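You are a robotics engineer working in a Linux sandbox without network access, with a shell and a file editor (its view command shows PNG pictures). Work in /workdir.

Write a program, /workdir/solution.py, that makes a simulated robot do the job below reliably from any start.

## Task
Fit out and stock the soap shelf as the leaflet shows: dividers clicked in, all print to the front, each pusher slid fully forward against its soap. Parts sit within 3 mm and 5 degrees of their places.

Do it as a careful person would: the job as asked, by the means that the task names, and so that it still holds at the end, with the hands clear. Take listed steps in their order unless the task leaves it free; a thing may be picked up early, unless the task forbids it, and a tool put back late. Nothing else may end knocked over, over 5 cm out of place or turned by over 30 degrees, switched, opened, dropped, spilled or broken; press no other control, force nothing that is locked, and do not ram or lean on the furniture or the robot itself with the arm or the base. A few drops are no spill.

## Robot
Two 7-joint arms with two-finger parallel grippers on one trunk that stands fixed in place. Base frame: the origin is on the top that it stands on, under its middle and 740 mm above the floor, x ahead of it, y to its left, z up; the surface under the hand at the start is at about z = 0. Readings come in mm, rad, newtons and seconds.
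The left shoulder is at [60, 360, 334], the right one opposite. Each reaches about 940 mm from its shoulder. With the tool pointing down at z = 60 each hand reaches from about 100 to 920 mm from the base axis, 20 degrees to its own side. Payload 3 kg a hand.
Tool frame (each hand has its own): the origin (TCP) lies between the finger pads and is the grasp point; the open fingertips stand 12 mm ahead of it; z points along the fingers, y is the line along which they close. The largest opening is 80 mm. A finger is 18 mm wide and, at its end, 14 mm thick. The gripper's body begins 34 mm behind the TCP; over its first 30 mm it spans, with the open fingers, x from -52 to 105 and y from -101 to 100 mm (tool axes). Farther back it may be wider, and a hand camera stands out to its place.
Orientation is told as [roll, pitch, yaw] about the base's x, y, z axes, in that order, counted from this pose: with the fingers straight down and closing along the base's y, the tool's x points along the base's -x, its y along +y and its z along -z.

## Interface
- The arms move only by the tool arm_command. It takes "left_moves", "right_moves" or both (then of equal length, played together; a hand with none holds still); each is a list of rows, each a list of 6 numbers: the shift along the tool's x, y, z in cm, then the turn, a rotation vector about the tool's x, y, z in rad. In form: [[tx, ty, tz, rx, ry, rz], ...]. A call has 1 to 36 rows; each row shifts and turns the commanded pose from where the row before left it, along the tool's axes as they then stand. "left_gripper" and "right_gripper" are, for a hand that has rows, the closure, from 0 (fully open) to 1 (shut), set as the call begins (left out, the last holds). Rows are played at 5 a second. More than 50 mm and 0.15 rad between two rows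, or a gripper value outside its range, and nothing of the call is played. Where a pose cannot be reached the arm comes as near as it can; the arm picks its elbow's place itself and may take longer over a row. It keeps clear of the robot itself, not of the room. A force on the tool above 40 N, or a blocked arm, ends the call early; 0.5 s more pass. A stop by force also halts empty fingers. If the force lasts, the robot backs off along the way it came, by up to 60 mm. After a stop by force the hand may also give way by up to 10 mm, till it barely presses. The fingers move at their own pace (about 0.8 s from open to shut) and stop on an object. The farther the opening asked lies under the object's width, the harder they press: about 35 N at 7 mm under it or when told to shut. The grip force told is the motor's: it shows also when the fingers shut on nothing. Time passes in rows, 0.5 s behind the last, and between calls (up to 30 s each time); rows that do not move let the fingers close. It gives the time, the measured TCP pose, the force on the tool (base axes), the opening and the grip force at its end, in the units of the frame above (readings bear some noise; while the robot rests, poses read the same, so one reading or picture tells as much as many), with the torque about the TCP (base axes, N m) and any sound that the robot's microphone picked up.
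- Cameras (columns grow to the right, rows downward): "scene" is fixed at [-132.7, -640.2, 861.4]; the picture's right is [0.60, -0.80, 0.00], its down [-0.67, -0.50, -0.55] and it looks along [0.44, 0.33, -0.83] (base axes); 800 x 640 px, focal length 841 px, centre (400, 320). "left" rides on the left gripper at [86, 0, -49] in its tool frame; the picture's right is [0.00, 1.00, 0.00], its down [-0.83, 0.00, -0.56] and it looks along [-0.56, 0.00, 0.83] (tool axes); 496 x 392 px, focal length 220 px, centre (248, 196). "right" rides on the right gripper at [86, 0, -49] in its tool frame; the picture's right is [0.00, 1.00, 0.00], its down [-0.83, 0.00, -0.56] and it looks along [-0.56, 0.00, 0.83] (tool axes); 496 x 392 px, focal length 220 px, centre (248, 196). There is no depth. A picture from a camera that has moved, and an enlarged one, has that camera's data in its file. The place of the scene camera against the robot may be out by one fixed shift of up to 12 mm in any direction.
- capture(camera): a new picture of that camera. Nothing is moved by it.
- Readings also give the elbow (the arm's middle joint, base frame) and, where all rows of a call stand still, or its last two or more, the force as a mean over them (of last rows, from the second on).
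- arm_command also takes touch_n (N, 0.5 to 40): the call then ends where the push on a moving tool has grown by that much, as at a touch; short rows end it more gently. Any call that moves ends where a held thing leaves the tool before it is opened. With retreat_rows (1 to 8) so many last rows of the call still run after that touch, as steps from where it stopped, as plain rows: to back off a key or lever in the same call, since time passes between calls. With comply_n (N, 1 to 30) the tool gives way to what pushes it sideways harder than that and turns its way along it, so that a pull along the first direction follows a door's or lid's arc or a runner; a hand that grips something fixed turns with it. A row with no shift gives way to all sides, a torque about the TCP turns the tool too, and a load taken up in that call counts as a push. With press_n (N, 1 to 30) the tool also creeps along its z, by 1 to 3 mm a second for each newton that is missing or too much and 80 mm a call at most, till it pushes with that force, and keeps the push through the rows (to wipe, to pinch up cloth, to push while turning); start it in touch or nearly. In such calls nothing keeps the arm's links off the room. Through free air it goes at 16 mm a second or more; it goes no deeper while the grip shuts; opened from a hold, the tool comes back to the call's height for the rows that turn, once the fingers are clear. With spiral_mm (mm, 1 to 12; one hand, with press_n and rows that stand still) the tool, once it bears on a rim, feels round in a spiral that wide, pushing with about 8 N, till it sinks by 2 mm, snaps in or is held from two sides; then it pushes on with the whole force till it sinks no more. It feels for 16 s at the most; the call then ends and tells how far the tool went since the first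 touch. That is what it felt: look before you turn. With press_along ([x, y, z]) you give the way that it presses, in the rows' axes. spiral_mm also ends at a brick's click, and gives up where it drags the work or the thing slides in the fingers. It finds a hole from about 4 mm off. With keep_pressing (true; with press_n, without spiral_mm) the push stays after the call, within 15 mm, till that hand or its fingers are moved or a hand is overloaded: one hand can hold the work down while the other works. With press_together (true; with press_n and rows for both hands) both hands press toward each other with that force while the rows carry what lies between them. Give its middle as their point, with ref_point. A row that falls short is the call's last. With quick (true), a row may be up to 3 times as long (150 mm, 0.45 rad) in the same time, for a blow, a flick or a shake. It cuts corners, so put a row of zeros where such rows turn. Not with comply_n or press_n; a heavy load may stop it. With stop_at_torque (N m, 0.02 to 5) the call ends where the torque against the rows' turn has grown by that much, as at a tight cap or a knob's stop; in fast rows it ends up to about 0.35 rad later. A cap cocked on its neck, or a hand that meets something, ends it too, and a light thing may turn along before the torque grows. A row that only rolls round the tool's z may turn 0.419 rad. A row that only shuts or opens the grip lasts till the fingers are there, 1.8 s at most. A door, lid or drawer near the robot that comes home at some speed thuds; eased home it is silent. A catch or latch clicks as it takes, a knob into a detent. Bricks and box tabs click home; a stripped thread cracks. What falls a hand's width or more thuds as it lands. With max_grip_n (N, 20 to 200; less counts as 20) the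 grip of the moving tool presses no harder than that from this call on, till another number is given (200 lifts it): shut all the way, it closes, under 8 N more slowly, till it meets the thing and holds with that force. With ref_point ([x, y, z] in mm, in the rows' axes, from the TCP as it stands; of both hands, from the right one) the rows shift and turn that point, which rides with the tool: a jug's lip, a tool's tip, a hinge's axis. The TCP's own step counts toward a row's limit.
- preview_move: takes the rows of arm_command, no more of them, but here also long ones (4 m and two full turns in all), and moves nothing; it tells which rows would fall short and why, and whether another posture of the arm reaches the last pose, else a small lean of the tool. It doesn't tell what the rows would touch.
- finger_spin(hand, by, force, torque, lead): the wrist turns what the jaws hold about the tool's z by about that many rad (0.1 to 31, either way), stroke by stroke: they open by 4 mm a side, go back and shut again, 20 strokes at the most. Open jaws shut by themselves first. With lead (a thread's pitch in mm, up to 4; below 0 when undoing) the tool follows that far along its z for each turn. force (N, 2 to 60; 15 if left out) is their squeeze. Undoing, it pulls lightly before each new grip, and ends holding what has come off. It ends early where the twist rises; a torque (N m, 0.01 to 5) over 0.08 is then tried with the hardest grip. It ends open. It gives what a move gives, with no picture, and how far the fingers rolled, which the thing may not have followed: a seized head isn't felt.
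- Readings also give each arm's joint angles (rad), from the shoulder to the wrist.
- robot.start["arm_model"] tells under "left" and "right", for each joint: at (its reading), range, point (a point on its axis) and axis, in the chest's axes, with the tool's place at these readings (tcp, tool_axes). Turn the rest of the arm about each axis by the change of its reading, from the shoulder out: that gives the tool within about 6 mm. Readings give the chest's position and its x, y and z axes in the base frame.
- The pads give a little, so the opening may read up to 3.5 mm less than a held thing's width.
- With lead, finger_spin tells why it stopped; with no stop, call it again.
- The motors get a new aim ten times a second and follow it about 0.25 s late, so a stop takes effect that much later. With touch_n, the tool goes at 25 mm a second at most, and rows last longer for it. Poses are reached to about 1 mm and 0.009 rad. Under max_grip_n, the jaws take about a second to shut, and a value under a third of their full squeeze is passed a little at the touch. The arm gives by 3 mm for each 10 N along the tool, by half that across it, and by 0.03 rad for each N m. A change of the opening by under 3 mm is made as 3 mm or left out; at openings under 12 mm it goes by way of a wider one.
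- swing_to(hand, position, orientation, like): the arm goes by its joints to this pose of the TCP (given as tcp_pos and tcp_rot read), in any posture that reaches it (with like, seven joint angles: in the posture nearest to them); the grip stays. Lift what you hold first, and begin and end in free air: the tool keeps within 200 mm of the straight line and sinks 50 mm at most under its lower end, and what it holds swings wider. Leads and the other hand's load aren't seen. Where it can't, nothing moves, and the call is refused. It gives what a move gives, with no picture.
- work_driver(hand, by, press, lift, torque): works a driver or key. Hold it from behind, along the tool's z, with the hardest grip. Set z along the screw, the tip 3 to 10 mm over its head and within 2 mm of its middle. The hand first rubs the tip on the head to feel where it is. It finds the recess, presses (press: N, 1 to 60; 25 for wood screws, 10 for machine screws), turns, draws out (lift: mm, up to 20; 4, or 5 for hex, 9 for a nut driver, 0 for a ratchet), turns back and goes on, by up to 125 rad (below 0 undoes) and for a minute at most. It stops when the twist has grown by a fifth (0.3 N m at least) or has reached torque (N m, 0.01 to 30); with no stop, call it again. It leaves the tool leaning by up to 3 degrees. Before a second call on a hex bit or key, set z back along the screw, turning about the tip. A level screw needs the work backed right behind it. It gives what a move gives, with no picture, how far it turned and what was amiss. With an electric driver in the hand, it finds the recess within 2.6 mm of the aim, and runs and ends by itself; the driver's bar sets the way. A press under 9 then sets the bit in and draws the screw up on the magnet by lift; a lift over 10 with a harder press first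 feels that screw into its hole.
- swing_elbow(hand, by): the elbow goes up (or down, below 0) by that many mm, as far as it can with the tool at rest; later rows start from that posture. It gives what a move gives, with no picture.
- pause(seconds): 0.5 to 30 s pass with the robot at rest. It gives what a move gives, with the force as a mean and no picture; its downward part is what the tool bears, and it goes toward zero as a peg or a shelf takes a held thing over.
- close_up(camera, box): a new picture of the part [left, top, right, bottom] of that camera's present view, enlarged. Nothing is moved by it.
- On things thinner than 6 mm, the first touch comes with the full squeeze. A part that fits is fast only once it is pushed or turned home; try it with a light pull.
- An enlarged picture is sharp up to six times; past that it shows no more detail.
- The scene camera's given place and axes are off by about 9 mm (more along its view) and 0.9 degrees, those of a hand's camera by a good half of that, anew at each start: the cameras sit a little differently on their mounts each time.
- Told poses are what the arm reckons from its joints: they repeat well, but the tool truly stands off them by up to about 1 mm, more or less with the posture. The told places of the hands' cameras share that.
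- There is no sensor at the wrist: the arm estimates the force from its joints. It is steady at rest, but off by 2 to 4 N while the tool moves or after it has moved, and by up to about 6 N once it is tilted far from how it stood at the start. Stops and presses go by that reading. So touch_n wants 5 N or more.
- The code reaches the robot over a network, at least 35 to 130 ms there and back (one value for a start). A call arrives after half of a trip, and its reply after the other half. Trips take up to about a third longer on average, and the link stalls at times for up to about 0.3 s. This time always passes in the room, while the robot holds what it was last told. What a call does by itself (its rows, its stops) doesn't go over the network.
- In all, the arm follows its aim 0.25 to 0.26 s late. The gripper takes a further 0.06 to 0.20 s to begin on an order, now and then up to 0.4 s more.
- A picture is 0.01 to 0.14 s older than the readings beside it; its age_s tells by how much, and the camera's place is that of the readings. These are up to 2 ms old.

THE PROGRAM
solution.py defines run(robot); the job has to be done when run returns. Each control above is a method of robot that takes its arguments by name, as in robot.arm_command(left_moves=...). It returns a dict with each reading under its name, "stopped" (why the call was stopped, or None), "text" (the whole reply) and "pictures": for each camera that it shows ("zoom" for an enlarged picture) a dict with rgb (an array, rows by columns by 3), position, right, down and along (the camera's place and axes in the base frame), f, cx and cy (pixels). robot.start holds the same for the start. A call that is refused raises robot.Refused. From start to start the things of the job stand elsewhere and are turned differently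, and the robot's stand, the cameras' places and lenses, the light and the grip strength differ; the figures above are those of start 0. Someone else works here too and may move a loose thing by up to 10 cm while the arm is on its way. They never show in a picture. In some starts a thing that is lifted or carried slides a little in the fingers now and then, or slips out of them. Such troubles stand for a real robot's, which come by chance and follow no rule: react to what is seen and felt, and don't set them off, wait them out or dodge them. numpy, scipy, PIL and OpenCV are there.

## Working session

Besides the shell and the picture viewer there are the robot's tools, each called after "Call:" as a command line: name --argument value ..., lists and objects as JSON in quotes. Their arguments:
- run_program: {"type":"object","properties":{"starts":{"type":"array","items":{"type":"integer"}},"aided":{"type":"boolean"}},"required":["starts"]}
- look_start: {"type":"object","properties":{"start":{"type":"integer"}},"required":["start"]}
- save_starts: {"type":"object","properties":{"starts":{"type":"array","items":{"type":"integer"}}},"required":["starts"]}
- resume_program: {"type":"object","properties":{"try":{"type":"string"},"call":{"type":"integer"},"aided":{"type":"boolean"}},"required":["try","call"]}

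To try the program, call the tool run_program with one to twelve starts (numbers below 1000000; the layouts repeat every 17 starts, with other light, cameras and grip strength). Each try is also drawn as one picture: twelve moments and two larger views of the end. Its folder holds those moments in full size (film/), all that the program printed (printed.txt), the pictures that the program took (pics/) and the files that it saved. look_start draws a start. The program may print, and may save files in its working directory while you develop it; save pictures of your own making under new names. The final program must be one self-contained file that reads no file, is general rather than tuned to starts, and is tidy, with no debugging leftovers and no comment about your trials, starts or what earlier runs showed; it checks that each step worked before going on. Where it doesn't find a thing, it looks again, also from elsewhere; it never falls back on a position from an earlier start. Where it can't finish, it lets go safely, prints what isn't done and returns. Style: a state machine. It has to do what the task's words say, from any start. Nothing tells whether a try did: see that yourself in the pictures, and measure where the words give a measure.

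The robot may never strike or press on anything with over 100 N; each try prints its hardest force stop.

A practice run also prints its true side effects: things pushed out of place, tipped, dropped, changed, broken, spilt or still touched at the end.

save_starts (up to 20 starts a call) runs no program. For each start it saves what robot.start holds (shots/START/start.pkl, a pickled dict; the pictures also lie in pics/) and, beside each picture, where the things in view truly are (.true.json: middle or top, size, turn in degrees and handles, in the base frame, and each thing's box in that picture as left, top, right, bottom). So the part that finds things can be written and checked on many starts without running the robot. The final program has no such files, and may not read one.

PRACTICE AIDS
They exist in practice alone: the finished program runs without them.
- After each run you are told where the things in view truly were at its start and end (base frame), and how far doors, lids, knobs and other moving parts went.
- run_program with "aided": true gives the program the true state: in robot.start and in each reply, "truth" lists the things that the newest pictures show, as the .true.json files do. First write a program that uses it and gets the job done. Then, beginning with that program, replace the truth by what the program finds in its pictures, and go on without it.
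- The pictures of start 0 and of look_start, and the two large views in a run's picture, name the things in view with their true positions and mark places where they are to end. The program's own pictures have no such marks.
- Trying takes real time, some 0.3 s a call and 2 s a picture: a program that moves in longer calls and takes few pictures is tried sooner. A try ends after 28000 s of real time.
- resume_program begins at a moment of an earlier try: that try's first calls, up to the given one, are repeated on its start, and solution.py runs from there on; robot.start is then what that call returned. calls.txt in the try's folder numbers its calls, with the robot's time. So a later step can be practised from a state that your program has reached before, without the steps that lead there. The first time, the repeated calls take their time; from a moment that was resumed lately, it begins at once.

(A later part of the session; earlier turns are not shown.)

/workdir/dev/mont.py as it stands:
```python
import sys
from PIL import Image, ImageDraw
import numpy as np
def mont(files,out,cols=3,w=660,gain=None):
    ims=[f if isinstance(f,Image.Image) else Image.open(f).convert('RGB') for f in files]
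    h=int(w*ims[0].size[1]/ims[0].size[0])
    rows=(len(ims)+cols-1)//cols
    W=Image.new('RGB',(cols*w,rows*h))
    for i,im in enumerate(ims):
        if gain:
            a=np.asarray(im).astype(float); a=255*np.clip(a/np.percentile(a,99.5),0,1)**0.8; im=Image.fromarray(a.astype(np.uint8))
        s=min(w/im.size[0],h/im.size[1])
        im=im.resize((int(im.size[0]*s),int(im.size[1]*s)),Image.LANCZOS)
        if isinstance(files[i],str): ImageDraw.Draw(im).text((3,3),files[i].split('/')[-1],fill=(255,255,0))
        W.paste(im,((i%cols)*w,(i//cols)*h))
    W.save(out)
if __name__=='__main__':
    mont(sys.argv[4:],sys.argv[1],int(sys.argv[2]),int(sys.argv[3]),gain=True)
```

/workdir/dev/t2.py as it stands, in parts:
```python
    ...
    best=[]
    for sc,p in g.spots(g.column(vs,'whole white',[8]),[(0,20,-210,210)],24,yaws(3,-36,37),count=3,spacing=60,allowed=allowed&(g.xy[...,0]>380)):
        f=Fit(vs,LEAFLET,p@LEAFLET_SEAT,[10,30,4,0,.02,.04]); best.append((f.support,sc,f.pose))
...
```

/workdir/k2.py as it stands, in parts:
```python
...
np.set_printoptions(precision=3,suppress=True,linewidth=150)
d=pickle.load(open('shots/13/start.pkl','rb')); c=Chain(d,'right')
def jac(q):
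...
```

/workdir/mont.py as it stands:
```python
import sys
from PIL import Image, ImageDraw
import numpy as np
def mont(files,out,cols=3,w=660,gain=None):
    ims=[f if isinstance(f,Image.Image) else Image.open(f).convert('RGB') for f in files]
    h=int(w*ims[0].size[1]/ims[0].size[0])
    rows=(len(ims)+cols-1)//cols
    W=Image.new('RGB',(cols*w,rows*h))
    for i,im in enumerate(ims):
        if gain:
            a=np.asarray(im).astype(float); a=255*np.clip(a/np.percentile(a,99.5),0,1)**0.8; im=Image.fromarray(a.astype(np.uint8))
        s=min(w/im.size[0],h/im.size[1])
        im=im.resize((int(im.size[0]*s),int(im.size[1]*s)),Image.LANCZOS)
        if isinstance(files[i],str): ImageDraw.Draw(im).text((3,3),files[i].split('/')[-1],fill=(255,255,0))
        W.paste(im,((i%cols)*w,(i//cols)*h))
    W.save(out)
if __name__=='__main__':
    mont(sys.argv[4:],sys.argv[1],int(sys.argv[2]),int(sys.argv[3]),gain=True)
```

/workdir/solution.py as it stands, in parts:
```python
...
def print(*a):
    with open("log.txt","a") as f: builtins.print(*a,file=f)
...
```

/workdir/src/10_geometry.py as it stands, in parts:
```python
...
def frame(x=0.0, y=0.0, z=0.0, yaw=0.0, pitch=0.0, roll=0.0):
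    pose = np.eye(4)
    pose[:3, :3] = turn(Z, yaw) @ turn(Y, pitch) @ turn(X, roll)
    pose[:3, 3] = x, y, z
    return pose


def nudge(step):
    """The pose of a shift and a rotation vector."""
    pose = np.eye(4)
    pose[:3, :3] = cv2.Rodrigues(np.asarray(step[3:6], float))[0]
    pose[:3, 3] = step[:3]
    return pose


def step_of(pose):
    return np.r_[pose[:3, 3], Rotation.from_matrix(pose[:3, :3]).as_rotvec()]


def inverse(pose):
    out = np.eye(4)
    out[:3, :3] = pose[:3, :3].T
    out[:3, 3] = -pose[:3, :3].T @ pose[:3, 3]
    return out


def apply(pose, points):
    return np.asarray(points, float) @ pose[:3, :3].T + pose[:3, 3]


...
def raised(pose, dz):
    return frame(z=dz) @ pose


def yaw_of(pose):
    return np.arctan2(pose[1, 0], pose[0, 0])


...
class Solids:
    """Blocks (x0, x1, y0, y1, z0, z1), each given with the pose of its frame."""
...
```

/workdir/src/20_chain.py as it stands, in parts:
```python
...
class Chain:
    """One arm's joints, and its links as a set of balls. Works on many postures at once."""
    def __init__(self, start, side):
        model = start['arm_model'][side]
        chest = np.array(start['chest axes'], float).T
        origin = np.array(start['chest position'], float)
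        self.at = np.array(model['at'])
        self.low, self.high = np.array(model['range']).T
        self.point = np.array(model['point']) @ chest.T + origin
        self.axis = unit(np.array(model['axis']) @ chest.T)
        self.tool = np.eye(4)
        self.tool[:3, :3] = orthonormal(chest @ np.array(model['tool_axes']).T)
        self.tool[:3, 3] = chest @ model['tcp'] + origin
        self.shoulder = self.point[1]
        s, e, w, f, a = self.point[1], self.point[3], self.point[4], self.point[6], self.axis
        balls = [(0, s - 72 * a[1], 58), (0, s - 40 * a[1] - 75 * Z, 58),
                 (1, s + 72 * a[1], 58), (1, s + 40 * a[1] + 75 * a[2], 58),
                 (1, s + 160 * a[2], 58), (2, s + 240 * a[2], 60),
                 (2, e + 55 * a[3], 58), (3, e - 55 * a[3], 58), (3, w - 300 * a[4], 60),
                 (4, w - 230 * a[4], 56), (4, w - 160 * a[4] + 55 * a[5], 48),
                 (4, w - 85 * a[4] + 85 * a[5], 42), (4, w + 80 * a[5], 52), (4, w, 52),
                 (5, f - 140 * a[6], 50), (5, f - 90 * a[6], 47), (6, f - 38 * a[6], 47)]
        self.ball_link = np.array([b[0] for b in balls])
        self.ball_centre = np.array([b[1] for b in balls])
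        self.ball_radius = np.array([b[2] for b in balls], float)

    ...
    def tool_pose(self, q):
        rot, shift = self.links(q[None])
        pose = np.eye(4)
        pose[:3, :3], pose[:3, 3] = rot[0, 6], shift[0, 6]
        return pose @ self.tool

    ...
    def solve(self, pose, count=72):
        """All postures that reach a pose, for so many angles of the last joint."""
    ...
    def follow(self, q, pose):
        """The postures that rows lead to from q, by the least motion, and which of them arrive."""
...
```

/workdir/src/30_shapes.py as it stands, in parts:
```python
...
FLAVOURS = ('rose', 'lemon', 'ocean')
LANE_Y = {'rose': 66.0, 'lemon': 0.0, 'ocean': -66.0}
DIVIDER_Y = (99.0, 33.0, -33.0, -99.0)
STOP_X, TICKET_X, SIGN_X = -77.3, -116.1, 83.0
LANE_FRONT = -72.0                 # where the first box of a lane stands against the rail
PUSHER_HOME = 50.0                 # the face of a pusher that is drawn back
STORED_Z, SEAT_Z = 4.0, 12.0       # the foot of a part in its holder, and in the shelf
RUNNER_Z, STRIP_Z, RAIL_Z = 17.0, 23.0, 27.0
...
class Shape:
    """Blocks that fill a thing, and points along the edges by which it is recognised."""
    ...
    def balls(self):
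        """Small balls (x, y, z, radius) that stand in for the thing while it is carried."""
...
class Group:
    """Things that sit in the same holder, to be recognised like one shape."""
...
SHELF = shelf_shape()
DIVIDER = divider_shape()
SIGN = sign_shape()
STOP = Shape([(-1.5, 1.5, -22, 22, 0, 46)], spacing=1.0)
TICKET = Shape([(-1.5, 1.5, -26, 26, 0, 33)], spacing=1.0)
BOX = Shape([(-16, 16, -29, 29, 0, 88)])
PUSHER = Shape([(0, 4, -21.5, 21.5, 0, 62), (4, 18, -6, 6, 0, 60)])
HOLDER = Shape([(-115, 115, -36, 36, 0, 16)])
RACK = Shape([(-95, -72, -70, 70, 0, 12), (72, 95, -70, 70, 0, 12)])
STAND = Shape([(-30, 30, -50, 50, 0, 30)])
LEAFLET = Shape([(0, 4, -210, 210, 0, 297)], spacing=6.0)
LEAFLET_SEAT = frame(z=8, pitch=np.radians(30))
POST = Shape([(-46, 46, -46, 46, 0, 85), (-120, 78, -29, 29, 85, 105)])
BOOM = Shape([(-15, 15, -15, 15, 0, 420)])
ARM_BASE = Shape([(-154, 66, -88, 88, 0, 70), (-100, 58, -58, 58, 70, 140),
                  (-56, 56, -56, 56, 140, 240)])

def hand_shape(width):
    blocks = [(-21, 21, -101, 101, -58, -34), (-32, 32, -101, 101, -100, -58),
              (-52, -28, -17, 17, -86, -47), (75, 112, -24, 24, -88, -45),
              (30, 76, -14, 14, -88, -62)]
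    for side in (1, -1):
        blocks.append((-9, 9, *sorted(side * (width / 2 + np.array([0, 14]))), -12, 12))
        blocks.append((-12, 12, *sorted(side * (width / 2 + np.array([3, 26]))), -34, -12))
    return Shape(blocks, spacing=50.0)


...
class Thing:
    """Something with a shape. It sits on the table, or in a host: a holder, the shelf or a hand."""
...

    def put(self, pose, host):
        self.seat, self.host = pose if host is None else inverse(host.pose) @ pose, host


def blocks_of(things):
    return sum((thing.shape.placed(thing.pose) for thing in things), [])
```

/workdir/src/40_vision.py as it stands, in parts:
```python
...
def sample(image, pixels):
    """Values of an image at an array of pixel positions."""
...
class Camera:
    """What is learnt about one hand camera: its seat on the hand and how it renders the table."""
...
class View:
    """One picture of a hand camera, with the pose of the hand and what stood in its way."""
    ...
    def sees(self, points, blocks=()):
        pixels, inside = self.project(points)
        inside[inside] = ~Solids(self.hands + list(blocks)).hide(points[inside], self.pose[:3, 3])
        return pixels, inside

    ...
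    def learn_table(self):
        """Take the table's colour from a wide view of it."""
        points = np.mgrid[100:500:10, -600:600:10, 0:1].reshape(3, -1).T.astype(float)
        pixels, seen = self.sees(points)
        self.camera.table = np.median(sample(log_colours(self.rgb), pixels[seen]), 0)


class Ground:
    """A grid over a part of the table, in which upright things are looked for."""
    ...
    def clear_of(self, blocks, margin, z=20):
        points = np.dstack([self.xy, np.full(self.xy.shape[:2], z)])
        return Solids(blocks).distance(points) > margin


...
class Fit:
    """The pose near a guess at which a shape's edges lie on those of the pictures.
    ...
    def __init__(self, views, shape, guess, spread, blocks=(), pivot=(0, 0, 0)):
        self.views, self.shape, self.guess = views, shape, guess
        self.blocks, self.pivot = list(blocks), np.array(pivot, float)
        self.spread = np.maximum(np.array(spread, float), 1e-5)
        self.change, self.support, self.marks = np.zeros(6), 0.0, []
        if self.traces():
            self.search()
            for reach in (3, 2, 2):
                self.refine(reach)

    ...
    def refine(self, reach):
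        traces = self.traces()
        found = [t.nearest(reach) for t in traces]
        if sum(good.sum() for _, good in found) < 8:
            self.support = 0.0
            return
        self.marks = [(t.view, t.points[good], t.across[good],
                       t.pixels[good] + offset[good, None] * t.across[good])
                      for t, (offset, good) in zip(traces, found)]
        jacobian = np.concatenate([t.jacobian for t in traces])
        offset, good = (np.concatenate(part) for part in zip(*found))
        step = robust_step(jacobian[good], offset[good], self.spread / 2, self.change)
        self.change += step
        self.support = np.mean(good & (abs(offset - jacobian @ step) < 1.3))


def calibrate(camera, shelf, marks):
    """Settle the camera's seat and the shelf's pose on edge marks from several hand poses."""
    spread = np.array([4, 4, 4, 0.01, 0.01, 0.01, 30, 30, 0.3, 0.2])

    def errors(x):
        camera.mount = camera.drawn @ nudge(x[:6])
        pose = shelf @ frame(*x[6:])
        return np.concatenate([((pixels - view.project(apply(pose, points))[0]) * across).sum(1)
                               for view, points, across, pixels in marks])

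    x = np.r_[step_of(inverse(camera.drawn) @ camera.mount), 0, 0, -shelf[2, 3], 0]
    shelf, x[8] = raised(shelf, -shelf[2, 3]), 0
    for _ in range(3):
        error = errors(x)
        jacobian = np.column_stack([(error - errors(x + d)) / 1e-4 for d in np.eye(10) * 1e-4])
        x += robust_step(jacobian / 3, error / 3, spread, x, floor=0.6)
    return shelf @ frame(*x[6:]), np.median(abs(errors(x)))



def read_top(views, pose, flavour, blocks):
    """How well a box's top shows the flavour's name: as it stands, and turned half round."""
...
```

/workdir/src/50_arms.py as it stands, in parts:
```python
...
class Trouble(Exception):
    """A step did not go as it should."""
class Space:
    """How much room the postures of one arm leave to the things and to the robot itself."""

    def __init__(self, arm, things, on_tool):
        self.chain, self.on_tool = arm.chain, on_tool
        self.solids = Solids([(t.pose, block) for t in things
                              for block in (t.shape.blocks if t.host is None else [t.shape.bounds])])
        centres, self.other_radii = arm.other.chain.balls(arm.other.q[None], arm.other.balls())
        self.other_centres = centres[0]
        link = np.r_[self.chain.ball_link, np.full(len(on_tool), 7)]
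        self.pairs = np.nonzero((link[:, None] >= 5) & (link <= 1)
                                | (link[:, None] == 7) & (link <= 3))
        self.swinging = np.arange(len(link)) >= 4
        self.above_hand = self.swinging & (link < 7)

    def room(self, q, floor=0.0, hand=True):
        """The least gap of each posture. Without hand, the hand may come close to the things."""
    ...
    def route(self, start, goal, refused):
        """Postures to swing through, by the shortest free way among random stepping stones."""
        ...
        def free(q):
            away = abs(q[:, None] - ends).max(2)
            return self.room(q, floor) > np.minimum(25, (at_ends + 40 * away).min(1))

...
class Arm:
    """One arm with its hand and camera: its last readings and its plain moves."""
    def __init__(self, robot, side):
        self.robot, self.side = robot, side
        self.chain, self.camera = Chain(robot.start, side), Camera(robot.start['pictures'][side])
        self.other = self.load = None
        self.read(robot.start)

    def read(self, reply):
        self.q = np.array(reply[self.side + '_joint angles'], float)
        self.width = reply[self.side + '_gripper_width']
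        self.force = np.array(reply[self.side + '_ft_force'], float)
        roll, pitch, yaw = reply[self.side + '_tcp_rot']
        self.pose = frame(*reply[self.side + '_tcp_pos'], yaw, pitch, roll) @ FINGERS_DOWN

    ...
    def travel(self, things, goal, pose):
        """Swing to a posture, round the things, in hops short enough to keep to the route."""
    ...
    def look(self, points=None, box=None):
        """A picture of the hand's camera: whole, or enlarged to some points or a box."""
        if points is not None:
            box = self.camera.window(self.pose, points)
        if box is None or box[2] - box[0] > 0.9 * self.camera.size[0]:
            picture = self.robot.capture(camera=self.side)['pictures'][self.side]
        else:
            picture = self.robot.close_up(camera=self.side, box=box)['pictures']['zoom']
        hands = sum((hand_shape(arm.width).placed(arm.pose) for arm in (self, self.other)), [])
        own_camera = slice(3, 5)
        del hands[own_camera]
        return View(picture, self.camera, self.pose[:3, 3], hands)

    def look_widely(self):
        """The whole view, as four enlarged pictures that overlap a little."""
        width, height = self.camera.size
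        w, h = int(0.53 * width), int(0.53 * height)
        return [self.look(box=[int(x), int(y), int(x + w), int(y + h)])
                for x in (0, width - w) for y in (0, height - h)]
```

```bash
cd /workdir; python3 - <<'E'
s=open('src/50_arms.py').read()
s=s.replace('''    def __init__(self, arm, things, on_tool):
        self.chain, self.on_tool = arm.chain, on_tool''','''    def __init__(self, arm, things, on_tool, other_q=None):
        self.chain, self.on_tool = arm.chain, on_tool''')
s=s.replace('''        centres, self.other_radii = arm.other.chain.balls(arm.other.q[None], arm.other.balls())
''','''        other_q = arm.other.q if other_q is None else other_q
        centres, self.other_radii = arm.other.chain.balls(other_q[None], arm.other.balls())
''')
s=s.replace('''        self.other = self.load = None
        self.read(robot.start)
''','''        self.other = self.load = None
        self.read(robot.start)
        self.outward = 1 if side == 'left' else -1
        self.rest_pose = frame(270, 620 * self.outward, 430, 0.9 * self.outward) @ FINGERS_DOWN
        postures = self.chain.solve(self.rest_pose)
        self.rest = postures[abs(postures[:, [2, 4]]).sum(1).argmin()]
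''')
s=s.replace('''        hands = sum((hand_shape(arm.width).placed(arm.pose) for arm in (self, self.other)), [])
        own_camera = slice(3, 5)
        del hands[own_camera]
        return View(picture, self.camera, self.pose[:3, 3], hands)
''','''        in_the_way = hand_shape(self.width, camera=False).placed(self.pose) + self.other.blocks()
        return View(picture, self.camera, self.pose[:3, 3], in_the_way)

    def blocks(self):
        centres, radii = self.chain.balls(self.q[None], np.zeros((0, 4)))
        links = [(frame(*c), 0.85 * r * np.tile((-1, 1), 3)) for c, r in zip(centres[0], radii)]
        return links + hand_shape(self.width).placed(self.pose)
''')
open('src/50_arms.py','w').write(s)
s=open('src/30_shapes.py').read()
s=s.replace('''def hand_shape(width):
    blocks = [(-21, 21, -101, 101, -58, -34), (-32, 32, -101, 101, -100, -58),
              (-52, -28, -17, 17, -86, -47), (75, 112, -24, 24, -88, -45),
              (30, 76, -14, 14, -88, -62)]
''','''def hand_shape(width, camera=True):
    blocks = [(-21, 21, -101, 101, -58, -34), (-32, 32, -101, 101, -100, -58),
              (-52, -28, -17, 17, -86, -47)]
    if camera:
        blocks += [(75, 112, -24, 24, -88, -45), (30, 76, -14, 14, -88, -62)]
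''')
open('src/30_shapes.py','w').write(s)
E
cat > src/60_scene.py <<'E'


# ------------------------------------------------------------------------ what stands where

FACING_ROBOT = np.radians(np.arange(-60, 61, 2))
ANY_WAY = np.radians(np.arange(-90, 90, 10))
CONTENT_LOOKS = {RACK: ('ridge', (56,)), HOLDER: ('plate', (22, 33)), STAND: ('red', (112, 130, 150))}


class Scene:
    """All that is known of the things on the table, and how they are found in pictures."""

    def __init__(self):
        self.shelf = Thing('shelf', SHELF, None)
        self.leaflet = Thing('leaflet', LEAFLET, None)
        self.rack = Thing('rack', RACK, None)
        self.holder = Thing('holder', HOLDER, None)
        self.stand = Thing('stand', STAND, None)
        self.pushers = [Thing(f'{f} pusher', PUSHER, frame(PUSHER_HOME, y, RUNNER_Z), self.shelf, f)
                        for f, y in LANE_Y.items()]
        self.boxes = [Thing(f'{f} soap', BOX, None, None, f) for f in FLAVOURS * 2]
        self.parts = self.boxes + [Thing('sign', SIGN, frame(z=STORED_Z), self.stand)]
        self.parts += [Thing('divider', DIVIDER, frame(0, y, STORED_Z), self.rack)
                       for y in (-54, -18, 18, 54)]
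        self.parts += [Thing('front stop', STOP, frame(x, 0, STORED_Z), self.holder)
                       for x in (20, 60, 100)]
        self.parts += [Thing('ticket', TICKET, frame(x, 0, STORED_Z), self.holder)
                       for x in (-100, -60, -20)]
        self.fixtures = [Thing('post', POST, frame()), Thing('boom', BOOM, frame(z=105, pitch=-0.227)),
                         Thing('wall', Shape([(0, 50, -900, 900, 0, 900)], spacing=500), frame(740))]
        self.fixtures += [Thing('arm base', ARM_BASE, frame(60, y)) for y in (360, -360)]

    def things(self, *without):
        """The things whose place is known and that no hand holds."""
        every = [self.shelf, self.leaflet, self.rack, self.holder, self.stand]
        every += self.fixtures + self.pushers + self.parts
        return [t for t in every if t not in without and t.host not in without and t.stands()]

    def contents(self, host):
        return [part for part in self.parts if part.host is host]

    def near(self, pose, *without):
        """Blocks of the things that may hide something at this pose."""
        return blocks_of(t for t in self.things(*without)
                         if np.linalg.norm(t.pose[:2, 3] - pose[:2, 3]) < 350)

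    def vacant(self, ground, *without):
        """The cells of the ground that other things do not take up."""
        taken = [(t.pose, (*t.shape.bounds[:4], -50, 50)) for t in self.things(*without)
                 if t.host is None and t.name not in ('post', 'boom', 'leaflet')]
        if self.leaflet.stands():
            taken.append((self.leaflet.pose @ inverse(LEAFLET_SEAT), (0, 400, -210, 210, 0, 50)))
        return ground.clear_of(taken, 8)

    def best_fit(self, views, shape, spots, spread, blocks_without, least):
        fits = [(score, Fit(views, shape, pose, spread, self.near(pose, *blocks_without)))
                for score, pose in spots]
        DEV.log('   candidates', [(round(float(s), 2), round(float(f.support), 2), f.pose[:2, 3].round()) for s, f in fits])  # dev
        fits = [(score + fit.support, fit) for score, fit in fits
                if score > least and fit.support > 0.55]
        return max(fits, key=lambda entry: entry[0])[1].pose if fits else None

    def find_shelf(self, views, ground):
        strip = ground.column(views, 'green', [STRIP_Z])
        spots = ground.spots(strip, [(-124.5, -108.5, -112, 112)], 12, FACING_ROBOT, 2, 60)
        for view in views:
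            fit = Fit([view], SHELF, spots[0][1], (15, 15, 6, 0.01, 0.01, 0.06))
            if spots[0][0] > 0.25 and fit.support > 0.7 and fit.seen > 150:
                return frame(*fit.pose[:2, 3], 0, yaw_of(fit.pose))
        return None

    def find_leaflet(self, views, ground):
        behind = ground.xy[..., 0] > self.shelf.pose[0, 3] + 100
        spots = ground.spots(ground.column(views, 'whole white', [8]), [(0, 20, -210, 210)], 24,
                             FACING_ROBOT[15:-15], 4, 60, behind)
        return self.best_fit(views, LEAFLET, [(s, pose @ LEAFLET_SEAT) for s, pose in spots],
                             (10, 35, 4, 0, 0.02, 0.04), [self.leaflet], 0.3)

    def find_holder(self, holder, views, ground):
        """The rack, the holder or the stand, by the parts that are still in it."""
        cue, heights = CONTENT_LOOKS[holder.shape]
        contents = self.contents(holder)
        outlines = []
        for part in contents:
            x0, x1, y0, y1 = np.clip(max(part.shape.blocks, key=lambda b: b[5])[:4], -100, 100)
            x, y = part.seat[:2, 3]
            outlines.append((x + x0 - 1, x + x1 + 1, y + y0 - 1, y + y1 + 1))
        spots = ground.spots(ground.column(views, cue, heights), outlines, 14, FACING_ROBOT, 3, 15,
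                             self.vacant(ground, holder))
        along = {RACK: (20, 6), HOLDER: (6, 10), STAND: (6, 25)}[holder.shape]
        return self.best_fit(views, Group(contents), spots, (*along, 0, 0, 0, 0.06), [holder], 0.15)

    def find_box(self, box, views, ground):
        column = ground.column(views, 'whole ' + box.flavour, (10, 44, 80))
        spots = ground.spots(column, [BOX.bounds[:4]], 10, ANY_WAY, 2, 25, self.vacant(ground, box))
        pose = self.best_fit(views, BOX, spots, (7, 7, 0, 0, 0, 0.3), [box], 0.3)
        return pose if pose is None else self.facing(box, views, pose)[0]

    def facing(self, box, views, pose):
        """The box's pose turned the way that its name reads, and whether that was plain to see."""
        upright, turned = read_top(views, pose, box.flavour, self.near(pose, box))
        plain = max(upright, turned) > 0.4 and abs(upright - turned) > 0.18
        DEV.log('   facing', box.name, round(upright, 2), round(turned, 2))  # dev
        return (pose if upright >= turned else pose @ frame(yaw=np.pi)), plain

    def find(self, thing, views, ground):
        """Look for a thing that stands on the table, and note its pose if it is there."""
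        if thing.shape is BOX:
            pose = self.find_box(thing, views, ground)
        elif thing.shape in CONTENT_LOOKS:
            pose = self.find_holder(thing, views, ground)
        else:
            pose = (self.find_shelf if thing is self.shelf else self.find_leaflet)(views, ground)
        DEV.found(thing, pose)  # dev
        if pose is not None:
            thing.put(pose, None)
        return pose is not None

    def name_tickets(self, views):
        """Give each ticket in the holder the flavour whose colour it shows."""
        tickets = [part for part in self.contents(self.holder) if part.shape is TICKET]
        face = np.mgrid[-1.6:2:3.2, -24:25:4, 16:33:4].reshape(3, -1).T
        share = np.zeros((len(tickets), len(FLAVOURS)))
        for (k, ticket), view in itertools.product(enumerate(tickets), views):
            pixels, seen = view.sees(apply(ticket.pose, face), self.near(ticket.pose))
            share[k] += [sample(view.cue(flavour), pixels)[seen].sum() for flavour in FLAVOURS]
        best = max(itertools.permutations(range(3)), key=lambda order: share[range(3), order].sum())
        DEV.log('   tickets', share.round(), best)  # dev
        for ticket, k in zip(tickets, best):
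            ticket.flavour, ticket.name = FLAVOURS[k], FLAVOURS[k] + ' ticket'
E
python3 - <<'E'
s=open('/workdir/src/30_shapes.py').read()
s=s.replace('''    def put(self, pose, host):''','''    def stands(self):
        """Whether its place is known and it is not in a hand."""
        return self.seat is not None and (self.host is None
                                          or isinstance(self.host, Thing) and self.host.stands())

    def put(self, pose, host):''')
open('/workdir/src/30_shapes.py','w').write(s)
s=open('/workdir/src/60_scene.py').read()
s=s.replace("if t not in without and t.host not in without and t.stands()]","if t not in without and t.host not in without and t.stands()]")
open('/workdir/src/60_scene.py','w').write(s)
s=open('/workdir/src/40_vision.py').read()
s=s.replace("self.change, self.support, self.marks = np.zeros(6), 0.0, []","self.change, self.support, self.seen, self.marks = np.zeros(6), 0.0, 0, []")
s=s.replace("        self.support = np.mean(good & (abs(offset - jacobian @ step) < 1.3))","        self.support, self.seen = np.mean(good & (abs(offset - jacobian @ step) < 1.3)), len(good)")
open('/workdir/src/40_vision.py','w').write(s)
E
cat > src/70_job.py <<'E'


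# ------------------------------------------------------------------- the leaflet and the grips

class Place:
    """Where the leaflet wants a part: its seat in the shelf, and the height at which it enters."""

    def __init__(self, name, shape, x, y, z, rim, flavour=None):
        self.name, self.shape, self.flavour = name, shape, flavour
        self.seat, self.rim, self.part = frame(x, y, z), rim, None


def leaflet_steps():
    """The places in the leaflet's order. Within one list the order is free."""
    def boxes(x, which):
        return [Place(f'{which} {f} soap', BOX, x, y, RUNNER_Z, 64, f) for f, y in LANE_Y.items()]

    def tickets(*flavours):
        return [Place(f'{f} ticket', TICKET, TICKET_X, LANE_Y[f], SEAT_Z, STRIP_Z, f)
                for f in flavours]

    return [[Place('divider', DIVIDER, 0, y, SEAT_Z, RAIL_Z) for y in DIVIDER_Y],
            [Place('front stop', STOP, STOP_X, y, SEAT_Z, RAIL_Z) for y in LANE_Y.values()],
            boxes(LANE_FRONT + 20, 'first'), boxes(LANE_FRONT + 76, 'second'),
            [Place(f'{f} pusher', PUSHER, LANE_FRONT + 64, y, RUNNER_Z, None, f)
             for f, y in LANE_Y.items()],
            tickets('rose', 'ocean'), tickets('lemon'),
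            [Place('sign', SIGN, SIGN_X, 0, SEAT_Z, RAIL_Z)]]


class Grip:
    """One way of holding a part: the tool's pose in the part's frame, and the openings it needs."""

    def __init__(self, shape, yaw, overlap, lean, aside, cost):
        top = frame(z=shape.height, yaw=yaw) @ frame(x=aside)
        self.tool = top @ frame(z=-overlap, pitch=np.radians(lean)) @ frame(z=12) @ FINGERS_DOWN
        self.width = abs(self.tool[:3, 1]) @ (shape.high - shape.low) if shape is not DIVIDER else 3
        self.wide = self.width + (14 if self.width < 10 else 16)
        self.loose = self.width + (9 if self.width < 10 else 7)
        self.force = 20 if shape is TICKET else 200
        self.cost = cost
        self.label = (round(np.degrees(yaw)), overlap, lean, aside)  # dev


def grips(shape):
    """All the ways in which a part may be held, each with how much it is disliked."""
    yaws = (0, np.pi) if shape in (DIVIDER, TICKET) else (np.pi / 2, -np.pi / 2)
    overlaps, leans, asides = {
        DIVIDER: ((21, 15, 10), (0, 12, -12), (0,)),
        STOP: ((21, 15, 10), (0, 12, -12), (0,)),
        BOX: ((24, 17), (0, 12, -12, 24, -24), (0, 12, -12)),
        TICKET: ((13, 9, 5), (8, -8, 16, -16, 24, -24), (0,)),
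        SIGN: ((24,), (0, 12, -12), (-16,))}[shape]
    return [Grip(shape, yaw, overlap, lean, aside,
                 (overlaps[0] - overlap) / 8 + abs(lean) / 15 + abs(aside - asides[0]) / 15)
            for yaw, overlap, lean, aside in itertools.product(yaws, overlaps, leans, asides)]


def hand_room(pose, width, things):
    """The gap between a hand at this pose and the nearest of the things."""
    things = [t for t in things if Solids(blocks_of([t])).distance(pose[:3, 3]) < 170]
    if not things:
        return np.inf
    hand = hand_shape(width)
    edges = np.concatenate([apply(t.pose, t.shape.hull) for t in things])
    return min(Solids(blocks_of(things)).distance(apply(pose, hand.hull)).min(),
               Solids(hand.placed(pose)).distance(edges).min())


def rise(pose, height):
    return [raised(pose, dz) for dz in np.linspace(0, height, int(height / 22) + 2)]


def viewpoint(target, distance, yaw, lean):
    """The tool pose from which the camera has a point in the clear part of its view."""
    pose = frame(yaw=yaw, pitch=np.radians(lean)) @ FINGERS_DOWN
    pose[:3, 3] = target - pose[:3, :3] @ ((86, 0, -49) + distance * np.array([-0.34, 0, 0.94]))
    return pose


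# ----------------------------------------------------------------------------------- the job

class Job:
    """The state machine. Each state is a method that returns the next state."""

    def __init__(self, robot):
        self.arms = left, right = Arm(robot, 'left'), Arm(robot, 'right')
        left.other, right.other = right, left
        self.scene, self.steps = Scene(), leaflet_steps()
        self.unknown = [Thing('unseen', Shape([(0, 440, -700, 700, 0, 165),
                                               (440, 740, -700, 700, 0, 275)], spacing=500), frame())]
        self.views = []
        self.arm = self.part = self.place = self.grip = None

    def run(self):
        state = self.survey
        while state:
            DEV.state(self, state)  # dev
            state = state()

    # ---- moving about

    def obstacles(self, *without):
        return self.scene.things(*without) + self.unknown

    def go(self, arm, path):
        """Bring the tool to the end of a path, in a posture from which rows can follow it back."""
        things = self.obstacles()
        postures, costs = Space(arm, things, arm.balls()).postures(path)
        costs = costs + 0.4 * np.linalg.norm(postures - arm.q, axis=1)
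        return any(arm.travel(things, postures[k], path[-1]) for k in np.argsort(costs)[:12:4])

    def park(self, arm):
        if abs(arm.q - arm.rest).max() > 0.2:
            if not arm.travel(self.obstacles(), arm.rest, arm.rest_pose):
                raise Trouble(f'the {arm.side} arm finds no way to its rest')

    def visit(self, arm, poses):
        """Go to the first of these poses that the arm reaches with ease."""
        space = Space(arm, self.obstacles(), arm.balls())
        for pose in poses:
            postures, costs = space.postures([pose])
            if (costs < 2.5).any() and self.go(arm, [pose]):
                return True
        return False

    # ---- finding the things

    def survey(self):
        for arm in self.arms:
            arm.glide(raised(arm.pose, 430 - arm.pose[2, 3]))
        for arm in sorted(self.arms, key=lambda a: -a.outward * a.pose[1, 3]):
            self.park(arm)
        for arm in self.arms:
            for y in (390, 100):
                if self.go(arm, [frame(430, y * arm.outward, 480, pitch=0.6) @ FINGERS_DOWN]):
                    if y == 100:
                        arm.look().learn_table()
                    self.views += arm.look_widely()
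            self.park(arm)
        ground = Ground(0, 720, -720, 720, 3.0)
        for thing in (self.scene.shelf, self.scene.leaflet):
            if not self.scene.find(thing, self.views, ground):
                raise Trouble(f'the {thing.name} is not to be seen')
        self.unknown = [Thing('unseen', Shape([(0, 740, -700, 700, 0, 165)], spacing=500), frame())]
        return self.calibrate

    def calibrate(self):
        """Learn how each camera sits on its hand, from views of the shelf all round."""
        shelf = self.scene.shelf
        middle = apply(shelf.pose, (-15, 0, RAIL_Z))
        for arm in self.arms:
            marks = []
            for yaw, lean, distance in ((0, 0, 250), (1.5, 0, 250), (2.8, 0, 250), (0, 25, 380),
                                        (-1.5, 0, 250), (-2.8, 0, 250)):
                poses = [viewpoint(middle, distance + more, yaw * less, lean)
                         for less in (1, 0.85) for more in (0, 50)]
                if self.visit(arm, poses):
                    view = arm.look(apply(shelf.pose, SHELF.corners))
                    fit = Fit([view], SHELF, shelf.pose, (14, 14, 8, 0.02, 0.02, 0.04),
                              blocks_of(self.scene.pushers))
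                    DEV.fit('calibrate', fit)  # dev
                    marks += fit.marks if fit.support > 0.6 else []
            if len(marks) < 3:
                raise Trouble(f'the {arm.side} camera got too few views of the shelf')
            shelf.seat, rest = calibrate(arm.camera, shelf.pose, marks)
            DEV.log('calibrated', arm.side, step_of(inverse(arm.camera.drawn) @ arm.camera.mount) * (1, 1, 1, 1e3, 1e3, 1e3), step_of(shelf.pose), rest)  # dev
            self.park(arm)
        return self.take_stock

    def take_stock(self):
        scene, ground = self.scene, Ground(0, 720, -720, 720, 3.0)
        for view in self.views:
            view.cache.pop('open', None)
        for thing in (scene.leaflet, scene.stand, scene.rack, scene.holder, *scene.boxes):
            if not scene.find(thing, self.views, ground):
                raise Trouble(f'the {thing.name} is not to be seen')
        scene.name_tickets(self.views)
        self.unknown = []
        DEV.scene(self)  # dev
        return None
E
cat > src/90_run.py <<'E'


def run(robot):
    DEV.start(robot)  # dev
    Job(robot).run()
E
cat > dev/hooks.py <<'E'


import pickle as _pk, time as _time, os as _os
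from PIL import Image as _Image, ImageDraw as _Draw
np.set_printoptions(precision=2, suppress=True, linewidth=200)
class _Dev:
    n = 0; t = 0.0; truth = None; live = False; calls = 0; opts = {}; quiet = False
    def start(s, robot):
        s.live = True; s.t0 = _time.time(); s.robot = robot
        s.truth = robot.start.get('truth')
        _pk.dump(robot.start, open('start.pkl', 'wb'))
    def log(s, *a):
        if not s.live:
            if not s.quiet: print(*a)
            return
        with open('log.txt', 'a') as f: print(*a, file=f)
    def reply(s, arm, r):
        s.t = r['time_s']; s.calls += 1
        keep = [l for l in r['text'].split('\n') if not l.startswith(('left_', 'right_', 'time_s', 'chest')) and l.strip()]
        s.text = ' | '.join(keep)
    def glide(s, arm, target, stopped, options):
        e = arm.pose[:3, 3] - target[:3, 3]; r = Rotation.from_matrix(arm.pose[:3, :3] @ target[:3, :3].T).as_rotvec() * 1e3
        s.log('    glide', arm.side[0], target[:3, 3].round(1), 'err', e.round(1), r.round(), 'F', arm.force.round(), 'w', arm.width, options or '', s.text[:200] if stopped or len(s.text) > 45 else '')
    def swing(s, arm, q, pose, stopped):
        dq = abs(arm.q - q).max()
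        if dq > 0.05 or stopped or len(s.text) > 150: s.log('    swing', arm.side[0], pose[:3, 3].round(), q, 'dq %.2f' % dq, stopped or '', s.text[:250])
    def state(s, job, state):
        s.log('== %s  t=%.0f real=%.0f' % (state.__name__, s.t, _time.time() - getattr(s, 't0', 0)))
    def found(s, thing, pose):
        s.log('  found', thing.name, None if pose is None else (pose[:3, 3].round(1), round(float(np.degrees(yaw_of(pose))), 1)))
    def pack(s, v):
        return dict(rgb=v.rgb, tool=v.tool, f=v.f, centre=v.centre, hands=v.hands, mount=v.camera.mount, table=v.camera.table)
    def fit(s, name, fit, save=True):
        s.n += 1
        s.log('   fit %03d' % s.n, name, 'sup %.2f n %d' % (fit.support, fit.seen), 'd', fit.change[:3], (fit.change[3:] * 1e3).round(1))
        if s.live and save:
            shape = [k for k, v in globals().items() if v is fit.shape]
            _pk.dump(dict(views=[s.pack(v) for v in fit.views], shape=shape[0] if shape else None, guess=fit.guess, pose=fit.pose, spread=fit.spread, blocks=fit.blocks, pivot=fit.pivot,
                          points=fit.shape.points, ways=fit.shape.ways, own=fit.shape.placed(np.eye(4))), open('f%03d_%s.pkl' % (s.n, name.replace(' ', '_')), 'wb'))
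    def views(s, name, views):
        if s.live: _pk.dump(dict(views=[s.pack(v) for v in views]), open('v_%s.pkl' % name, 'wb'))
    def scene(s, job):
        s.views('survey', job.views)
        if s.live: _pk.dump([(t.name, t.pose) for t in job.scene.things()], open('scene.pkl', 'wb'))
DEV = _Dev()
E
cat > build.py <<'E'
import glob,sys,re
final=len(sys.argv)>1 and sys.argv[1]=='final'
parts=[open(f).read() for f in sorted(glob.glob('/workdir/src/*.py'))]
if final:
    s=''.join(l for l in ''.join(parts).splitlines(True) if not l.rstrip().endswith('# dev'))
else:
    s=''.join(parts)+open('/workdir/dev/hooks.py').read()+'\n'+'\n'.join(sys.argv[1:])+'\n'
compile(s,'solution.py','exec'); open('/workdir/solution.py','w').write(s); print(len(s.splitlines()),'lines')
E
cat > dev/off.py <<'E'
import pickle,time,json,glob,os,sys
for _f in sorted(glob.glob('/workdir/src/*.py'))+['/workdir/dev/hooks.py']: exec(compile(open(_f).read(),_f,'exec'))
from PIL import Image, ImageDraw
from mont import mont
LAY=json.load(open('/workdir/v/layouts.json'))
def unpack(d):
    c=Camera.__new__(Camera); c.mount=d['mount']; c.table=d['table']; c.drawn=frame(86.0, 0.0, -49.0, pitch=-0.5975) @ frame(yaw=np.pi / 2)
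    v=View.__new__(View); v.camera=c; v.rgb=d['rgb']; v.hands=d['hands']; v.tool=d['tool']; v.f=d['f']; v.centre=d['centre']; v.size=np.array(v.rgb.shape[1::-1]); v.cache={}
    return v
class Saved:
    def __init__(s,d): s.points,s.ways,s.own=d['points'],d['ways'],d['own']
    def placed(s,p): return [(p@a,b) for a,b in s.own]
def rundir(r):
    return sorted(glob.glob('/workdir/runs/%s*'%r))[-1] if not os.path.isdir(r) else r
def load(run,name):
    f=sorted(glob.glob(rundir(run)+'/'+(('f%03d_'%name) if isinstance(name,int) else name)+'*.pkl'))[0]
    d=pickle.load(open(f,'rb')); d['views']=[unpack(v) for v in d['views']]; d['file']=f
    if 'points' in d: d['saved']=Saved(d)
    return d
def gray(a,s=1): return Image.fromarray(np.uint8(np.clip(a*255*s,0,255))).convert('RGB')
def draw(v,items,up=2,blocks=(),label='',every=1):
    a=v.rgb.astype(float); a=255*np.clip(a/np.percentile(a,99.5),0,1)**0.7
    im=Image.fromarray(a.astype(np.uint8)).resize((a.shape[1]*up,a.shape[0]*up),Image.BICUBIC); d=ImageDraw.Draw(im)
    B=list(blocks)+[x for s,p in items for x in s.placed(p)]
    for k,(s,p) in enumerate(items):
        px,ok=v.sees(apply(p,s.points[::every]),B)
        for u in (px[ok]+.5)*up-.5: d.rectangle([u[0]-.6,u[1]-.6,u[0]+.6,u[1]+.6],fill=[(255,0,0),(0,255,255),(255,0,255)][k%3])
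    d.text((4,4),label,fill=(255,255,0))
    return im
E
cat > dev/show.py <<'E'
from off import *
run=sys.argv[1]; cols=int(sys.argv[2]); w=int(sys.argv[3]); ims=[]
for a in sys.argv[4:]:
    k,_,j=a.partition(':'); ds=[load(run,int(x)) for x in k.split('+')]; d=ds[0]
    for i,v in enumerate(d['views']):
        if j=='' or str(i) in j: ims.append(draw(v,[(e['saved'],e['pose']) for e in ds],2 if w>500 else 1,d['blocks'] if len(ds)==1 else (),os.path.basename(d['file'])))
mont(ims,'/workdir/v/a.png',cols,w)
E
python3 build.py
```

```text
1290 lines
```

Call:
run_program --starts '[0,8]'

```text
start 0: the program crashed; ended at 5 s after 3 calls; force stops 0; side effects: none; picture: runs/011_start0/film.png
truly, at the start (base frame, mm): front stop middle [377.0, -555.0, 27.0], turned -102.0 degrees; rose soap ticket middle [299.0, -538.0, 21.0], turned -102.0 degrees; rose soap box middle [516.0, -218.0, 44.0], turned -89.0 degrees; front stop middle [416.0, -564.0, 27.0], turned -102.0 degrees; lemon soap ticket middle [338.0, -547.0, 21.0], turned -102.0 degrees; lemon soap box middle [490.0, 290.0, 44.0], turned -176.0 degrees; lemon soap box middle [328.0, 23.0, 44.0], turned 43.0 degrees; front stop middle [456.0, -573.0, 27.0], turned -102.0 degrees; ocean soap ticket middle [260.0, -530.0, 21.0], turned -102.0 degrees; ocean soap box middle [315.0, 109.0, 44.0], turned -62.0 degrees; ocean soap box middle [560.0, 169.0, 44.0], turned 121.0 degrees; offer sign middle [425.0, 129.0, 82.0], turned -86.0 degrees; divider middle [371.0, -327.0, 30.0], turned -89.0 degrees; divider middle [371.0, -363.0, 30.0], turned -89.0 degrees; divider middle [372.0, -399.0, 30.0], turned -89.0 degrees; divider middle [372.0, -435.0, 30.0], turned -89.0 degrees
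truly, at the end (base frame, mm): front stop middle [377.0, -555.0, 27.0], turned -102.0 degrees; rose soap ticket middle [299.0, -538.0, 21.0], turned -102.0 degrees; rose soap box middle [516.0, -218.0, 44.0], turned -89.0 degrees; front stop middle [416.0, -564.0, 27.0], turned -102.0 degrees; lemon soap ticket middle [338.0, -547.0, 21.0], turned -102.0 degrees; lemon soap box middle [490.0, 290.0, 44.0], turned -176.0 degrees; lemon soap box middle [328.0, 23.0, 44.0], turned 43.0 degrees; front stop middle [456.0, -573.0, 27.0], turned -102.0 degrees; ocean soap ticket middle [260.0, -530.0, 21.0], turned -102.0 degrees; ocean soap box middle [315.0, 109.0, 44.0], turned -62.0 degrees; ocean soap box middle [560.0, 169.0, 44.0], turned 121.0 degrees; offer sign middle [425.0, 129.0, 82.0], turned -86.0 degrees; divider middle [371.0, -327.0, 30.0], turned -89.0 degrees; divider middle [371.0, -363.0, 30.0], turned -89.0 degrees; divider middle [372.0, -399.0, 30.0], turned -89.0 degrees; divider middle [372.0, -435.0, 30.0], turned -89.0 degrees
Traceback (most recent call last):
  File "solution.py", line 1243, in run
    Job(robot).run()
    ~~~~~~~~~~~~~~^^
  File "solution.py", line 1156, in run
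    state = state()
  File "solution.py", line 1190, in survey
    self.park(arm)
    ~~~~~~~~~^^^^^
  File "solution.py", line 1173, in park
    raise Trouble(f'the {arm.side} arm finds no way to its rest')
<run_path>.Trouble: the left arm finds no way to its rest

start 8: the program crashed; ended at 6 s after 3 calls; force stops 0; side effects: none; picture: runs/011_start8/film.png
truly, at the start (base frame, mm): front stop middle [379.0, -422.0, 27.0], turned -89.0 degrees; rose soap ticket middle [299.0, -424.0, 21.0], turned -89.0 degrees; rose soap box middle [338.0, 454.0, 44.0], turned -42.0 degrees; rose soap box middle [498.0, -61.0, 44.0], turned 86.0 degrees; front stop middle [419.0, -421.0, 27.0], turned -89.0 degrees; lemon soap ticket middle [339.0, -423.0, 21.0], turned -89.0 degrees; lemon soap box middle [235.0, 368.0, 44.0], turned 43.0 degrees; lemon soap box middle [156.0, 145.0, 44.0], turned 4.0 degrees; front stop middle [459.0, -420.0, 27.0], turned -89.0 degrees; ocean soap ticket middle [259.0, -424.0, 21.0], turned -89.0 degrees; ocean soap box middle [239.0, 240.0, 44.0], turned 87.0 degrees; offer sign middle [467.0, 196.0, 82.0], turned -119.0 degrees; divider middle [323.0, -215.0, 30.0], turned -81.0 degrees; divider middle [329.0, -250.0, 30.0], turned -81.0 degrees; divider middle [334.0, -286.0, 30.0], turned -81.0 degrees; divider middle [340.0, -321.0, 30.0], turned -81.0 degrees
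truly, at the end (base frame, mm): front stop middle [379.0, -422.0, 27.0], turned -89.0 degrees; rose soap ticket middle [299.0, -424.0, 21.0], turned -89.0 degrees; rose soap box middle [498.0, -61.0, 44.0], turned 86.0 degrees; front stop middle [419.0, -421.0, 27.0], turned -89.0 degrees; lemon soap ticket middle [339.0, -423.0, 21.0], turned -89.0 degrees; lemon soap box middle [235.0, 368.0, 44.0], turned 43.0 degrees; lemon soap box middle [156.0, 145.0, 44.0], turned 4.0 degrees; front stop middle [459.0, -420.0, 27.0], turned -89.0 degrees; ocean soap ticket middle [259.0, -424.0, 21.0], turned -89.0 degrees; ocean soap box middle [239.0, 240.0, 44.0], turned 87.0 degrees; offer sign middle [467.0, 196.0, 82.0], turned -119.0 degrees; divider middle [323.0, -215.0, 30.0], turned -81.0 degrees; divider middle [329.0, -250.0, 30.0], turned -81.0 degrees; divider middle [334.0, -286.0, 30.0], turned -81.0 degrees; divider middle [340.0, -321.0, 30.0], turned -81.0 degrees; leaflet middle [646.0, -49.0, 133.0], turned -92.0 degrees
Traceback (most recent call last):
  File "solution.py", line 1243, in run
    Job(robot).run()
    ~~~~~~~~~~~~~~^^
  File "solution.py", line 1156, in run
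    state = state()
  File "solution.py", line 1190, in survey
    self.park(arm)
    ~~~~~~~~~^^^^^
  File "solution.py", line 1173, in park
    raise Trouble(f'the {arm.side} arm finds no way to its rest')
<run_path>.Trouble: the left arm finds no way to its rest
```

```bash
cd /workdir; cat runs/011_start0/log.txt; cd dev; cat > fake.py <<'E'
from off import *
class Fake:
    class Refused(Exception): pass
    def __init__(s,lay):
        s.start=pickle.load(open(f'/workdir/shots/{lay}/start.pkl','rb'))
        s.ch={h:Chain(s.start,h) for h in('left','right')}; s.q={h:np.array(s.start[h+'_joint angles']) for h in s.ch}; s.w={h:80. for h in s.ch}; s.hops=0; s.dist=0
    def reply(s):
        r={'text':'','stopped':None,'time_s':0}
        for h in s.ch:
            T=s.ch[h].tool_pose(s.q[h]); r[h+'_joint angles']=s.q[h]; r[h+'_gripper_width']=s.w[h]; r[h+'_ft_force']=[0,0,0]
            r[h+'_tcp_pos']=T[:3,3]; r[h+'_tcp_rot']=Rotation.from_matrix((T@FINGERS_DOWN)[:3,:3]).as_euler('xyz')
        return r
    def swing_to(s,hand,position,orientation,like):
        s.hops+=1; s.dist+=np.linalg.norm(s.q[hand]-like); s.q[hand]=np.array(like); return s.reply()
    def arm_command(s,**k):
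        for h in s.ch:
            if h+'_gripper' in k: s.w[h]=80*(1-k[h+'_gripper'])
            T=s.ch[h].tool_pose(s.q[h])
            for r in k.get(h+'_moves',[]):
                T=T@nudge(np.array(r)*(10,10,10,1,1,1)); s.q[h]=s.ch[h].follow(s.q[h][None],T)[0][0]
        return s.reply()
E
cat > t5.py <<'E'
from fake import *
job=Job(Fake(0))
for arm in job.arms: arm.glide(raised(arm.pose, 430 - arm.pose[2, 3]))
arm=job.arms[0]; sp=Space(arm,job.obstacles(),arm.balls())
print(arm.rest,job.arms[1].rest,sp.room(np.array([arm.q,arm.rest])))
c,r=arm.chain.balls(arm.q[None],arm.balls()); print(np.c_[c[0],r,sp.solids.distance(c[0])-r].round())
t=time.time(); print(sp.route(arm.q,arm.rest,[]),time.time()-t)
E
python3 t5.py
```

```text
== survey  t=0 real=0
    glide l [569.1 -94.3 430. ] err [-0.4 -0.1 -0.1] [0. 0. 0.] F [ 4. -0. -1.] w 80.1  left joints allow a turn about the tool's z of: [4.538, -1.396]
    glide r [ 371.  -500.4  430. ] err [-0.2 -0.5 -0.2] [0. 0. 0.] F [0. 1. 2.] w 80.1  right joints allow a turn about the tool's z of: [3.665, -4.363]
    glide l [569.1 -94.3 430. ] err [-0.4  0.1 -0.1] [-0.  0. -0.] F [0. 0. 0.] w 80.0  
    glide r [ 370.8 -500.3  430. ] err [ 0.  0. -0.] [-0. -0.  0.] F [0. 0. 0.] w 80.0  
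[-0.95 -0.72  0.04  2.47  0.03  1.39 -0.02] [-0.95 -0.72  0.04  2.47  0.03  1.39 -0.02] [-63.48 -71.4 ]
[[  13.  305.  334.   58.   36.]
 [  34.  329.  259.   58.  -39.]
 [ 106.  415.  334.   58.   36.]
 [  62.  410.  266.   58.  -32.]
 [   9.  402.  188.   58.  -63.]
 [ -16.  423.  115.   60.  -55.]
 [ 251.  267.  588.   58.  307.]
 [ 177.  185.  590.   58.  259.]
 [ 725. -236.  610.   60.  -45.]
 [ 673. -189.  617.   56.   11.]
 [ 659. -102.  623.   48.   33.]
 [ 623.  -29.  629.   42.   75.]
 [ 557.   24.  637.   52.  131.]
 [ 504.  -35.  637.   52.  184.]
 [ 569.  -94.  390.   50.   65.]
 [ 569.  -94.  440.   47.  118.]
 [ 569.  -94.  492.   47.  124.]
 [ 569. -166.  496.   32.  139.]
 [ 569. -130.  496.   32.  139.]
 [ 569.  -94.  496.   32.  139.]
 [ 569.  -58.  496.   32.  139.]
 [ 569.  -22.  496.   32.  139.]
 [ 478.  -94.  497.   31.  191.]
 [ 517.  -94.  505.   22.  201.]
 [ 605.  -94.  496.   24.  111.]
 [ 584. -154.  565.   28.  128.]
 [ 569.  -47.  429.   13.  141.]
 [ 569.  -40.  452.   16.  155.]
 [ 569. -141.  429.   13.  141.]
 [ 569. -148.  452.   16.  155.]]
None 0.36727166175842285
```

```bash
cd /workdir; python3 - <<'E'
s=open('src/20_chain.py').read()
a=s.index("        s, e, w, f, a = self.point[1]"); b=s.index("        self.ball_link")
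s=s[:a]+'''        s, e, w, f, a = self.point[1], self.point[3], self.point[4], self.point[6], self.axis
        balls = [(0, s - 72 * a[1], 58), (0, s - 40 * a[1] - 75 * Z, 58),
                 (1, s + 72 * a[1], 58), (1, s + 40 * a[1] - 75 * a[2], 58),
                 (1, s - 160 * a[2], 58), (2, s - 240 * a[2], 60),
                 (2, e + 55 * a[3], 58), (3, e - 55 * a[3], 58), (3, w + 300 * a[4], 60),
                 (4, w + 230 * a[4], 56), (4, w + 160 * a[4] + 55 * a[5], 48),
                 (4, w + 85 * a[4] + 85 * a[5], 42), (4, w + 80 * a[5], 52), (4, w, 52),
                 (5, f + 140 * a[6], 50), (5, f + 90 * a[6], 47), (6, f + 38 * a[6], 47)]
'''+s[b:]
open('src/20_chain.py','w').write(s)
E
cd dev; cat > t6.py <<'E'
from fake import *
ims=[]
for lay in(0,4,13,16):
    job=Job(Fake(lay)); P=job.arms[0].robot.start['pictures']['scene']
    a=P['rgb'].astype(float); im=Image.fromarray(np.uint8(255*np.clip(a/np.percentile(a,99.5),0,1)**0.7)); d=ImageDraw.Draw(im)
    for arm in job.arms:
        c,r=arm.chain.balls(arm.q[None],arm.balls())
        for k,(p,rr) in enumerate(zip(c[0],r)):
            v=p-P['position']; z=v@P['along']; u=P['cx']+P['f']*(v@P['right'])/z; w=P['cy']+P['f']*(v@P['down'])/z; R=P['f']*rr/z
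            d.ellipse([u-R,w-R,u+R,w+R],outline=(255,0,0) if k<17 else (0,255,0)); d.text((u,w),str(k),fill=(255,255,0))
    ims.append(im)
print(arm.chain.axis,arm.chain.point)
mont(ims,'../v/a.png',2,700)
E
python3 t6.py
```

```text
[[ 0.    0.    1.  ]
 [-0.43  0.9   0.  ]
 [ 0.24  0.11  0.96]
 [-0.51  0.86  0.03]
 [ 0.73  0.45 -0.51]
 [-0.53  0.85 -0.  ]
 [-0.   -0.   -1.  ]] [[  60.04 -359.78  334.1 ]
 [  60.04 -359.78  334.1 ]
 [ 135.83 -323.55  638.8 ]
 [ 203.71 -282.12  616.9 ]
 [ 521.94  -87.89  493.3 ]
 [ 521.94  -87.89  493.3 ]
 [ 596.62  -41.56  386.2 ]]
```

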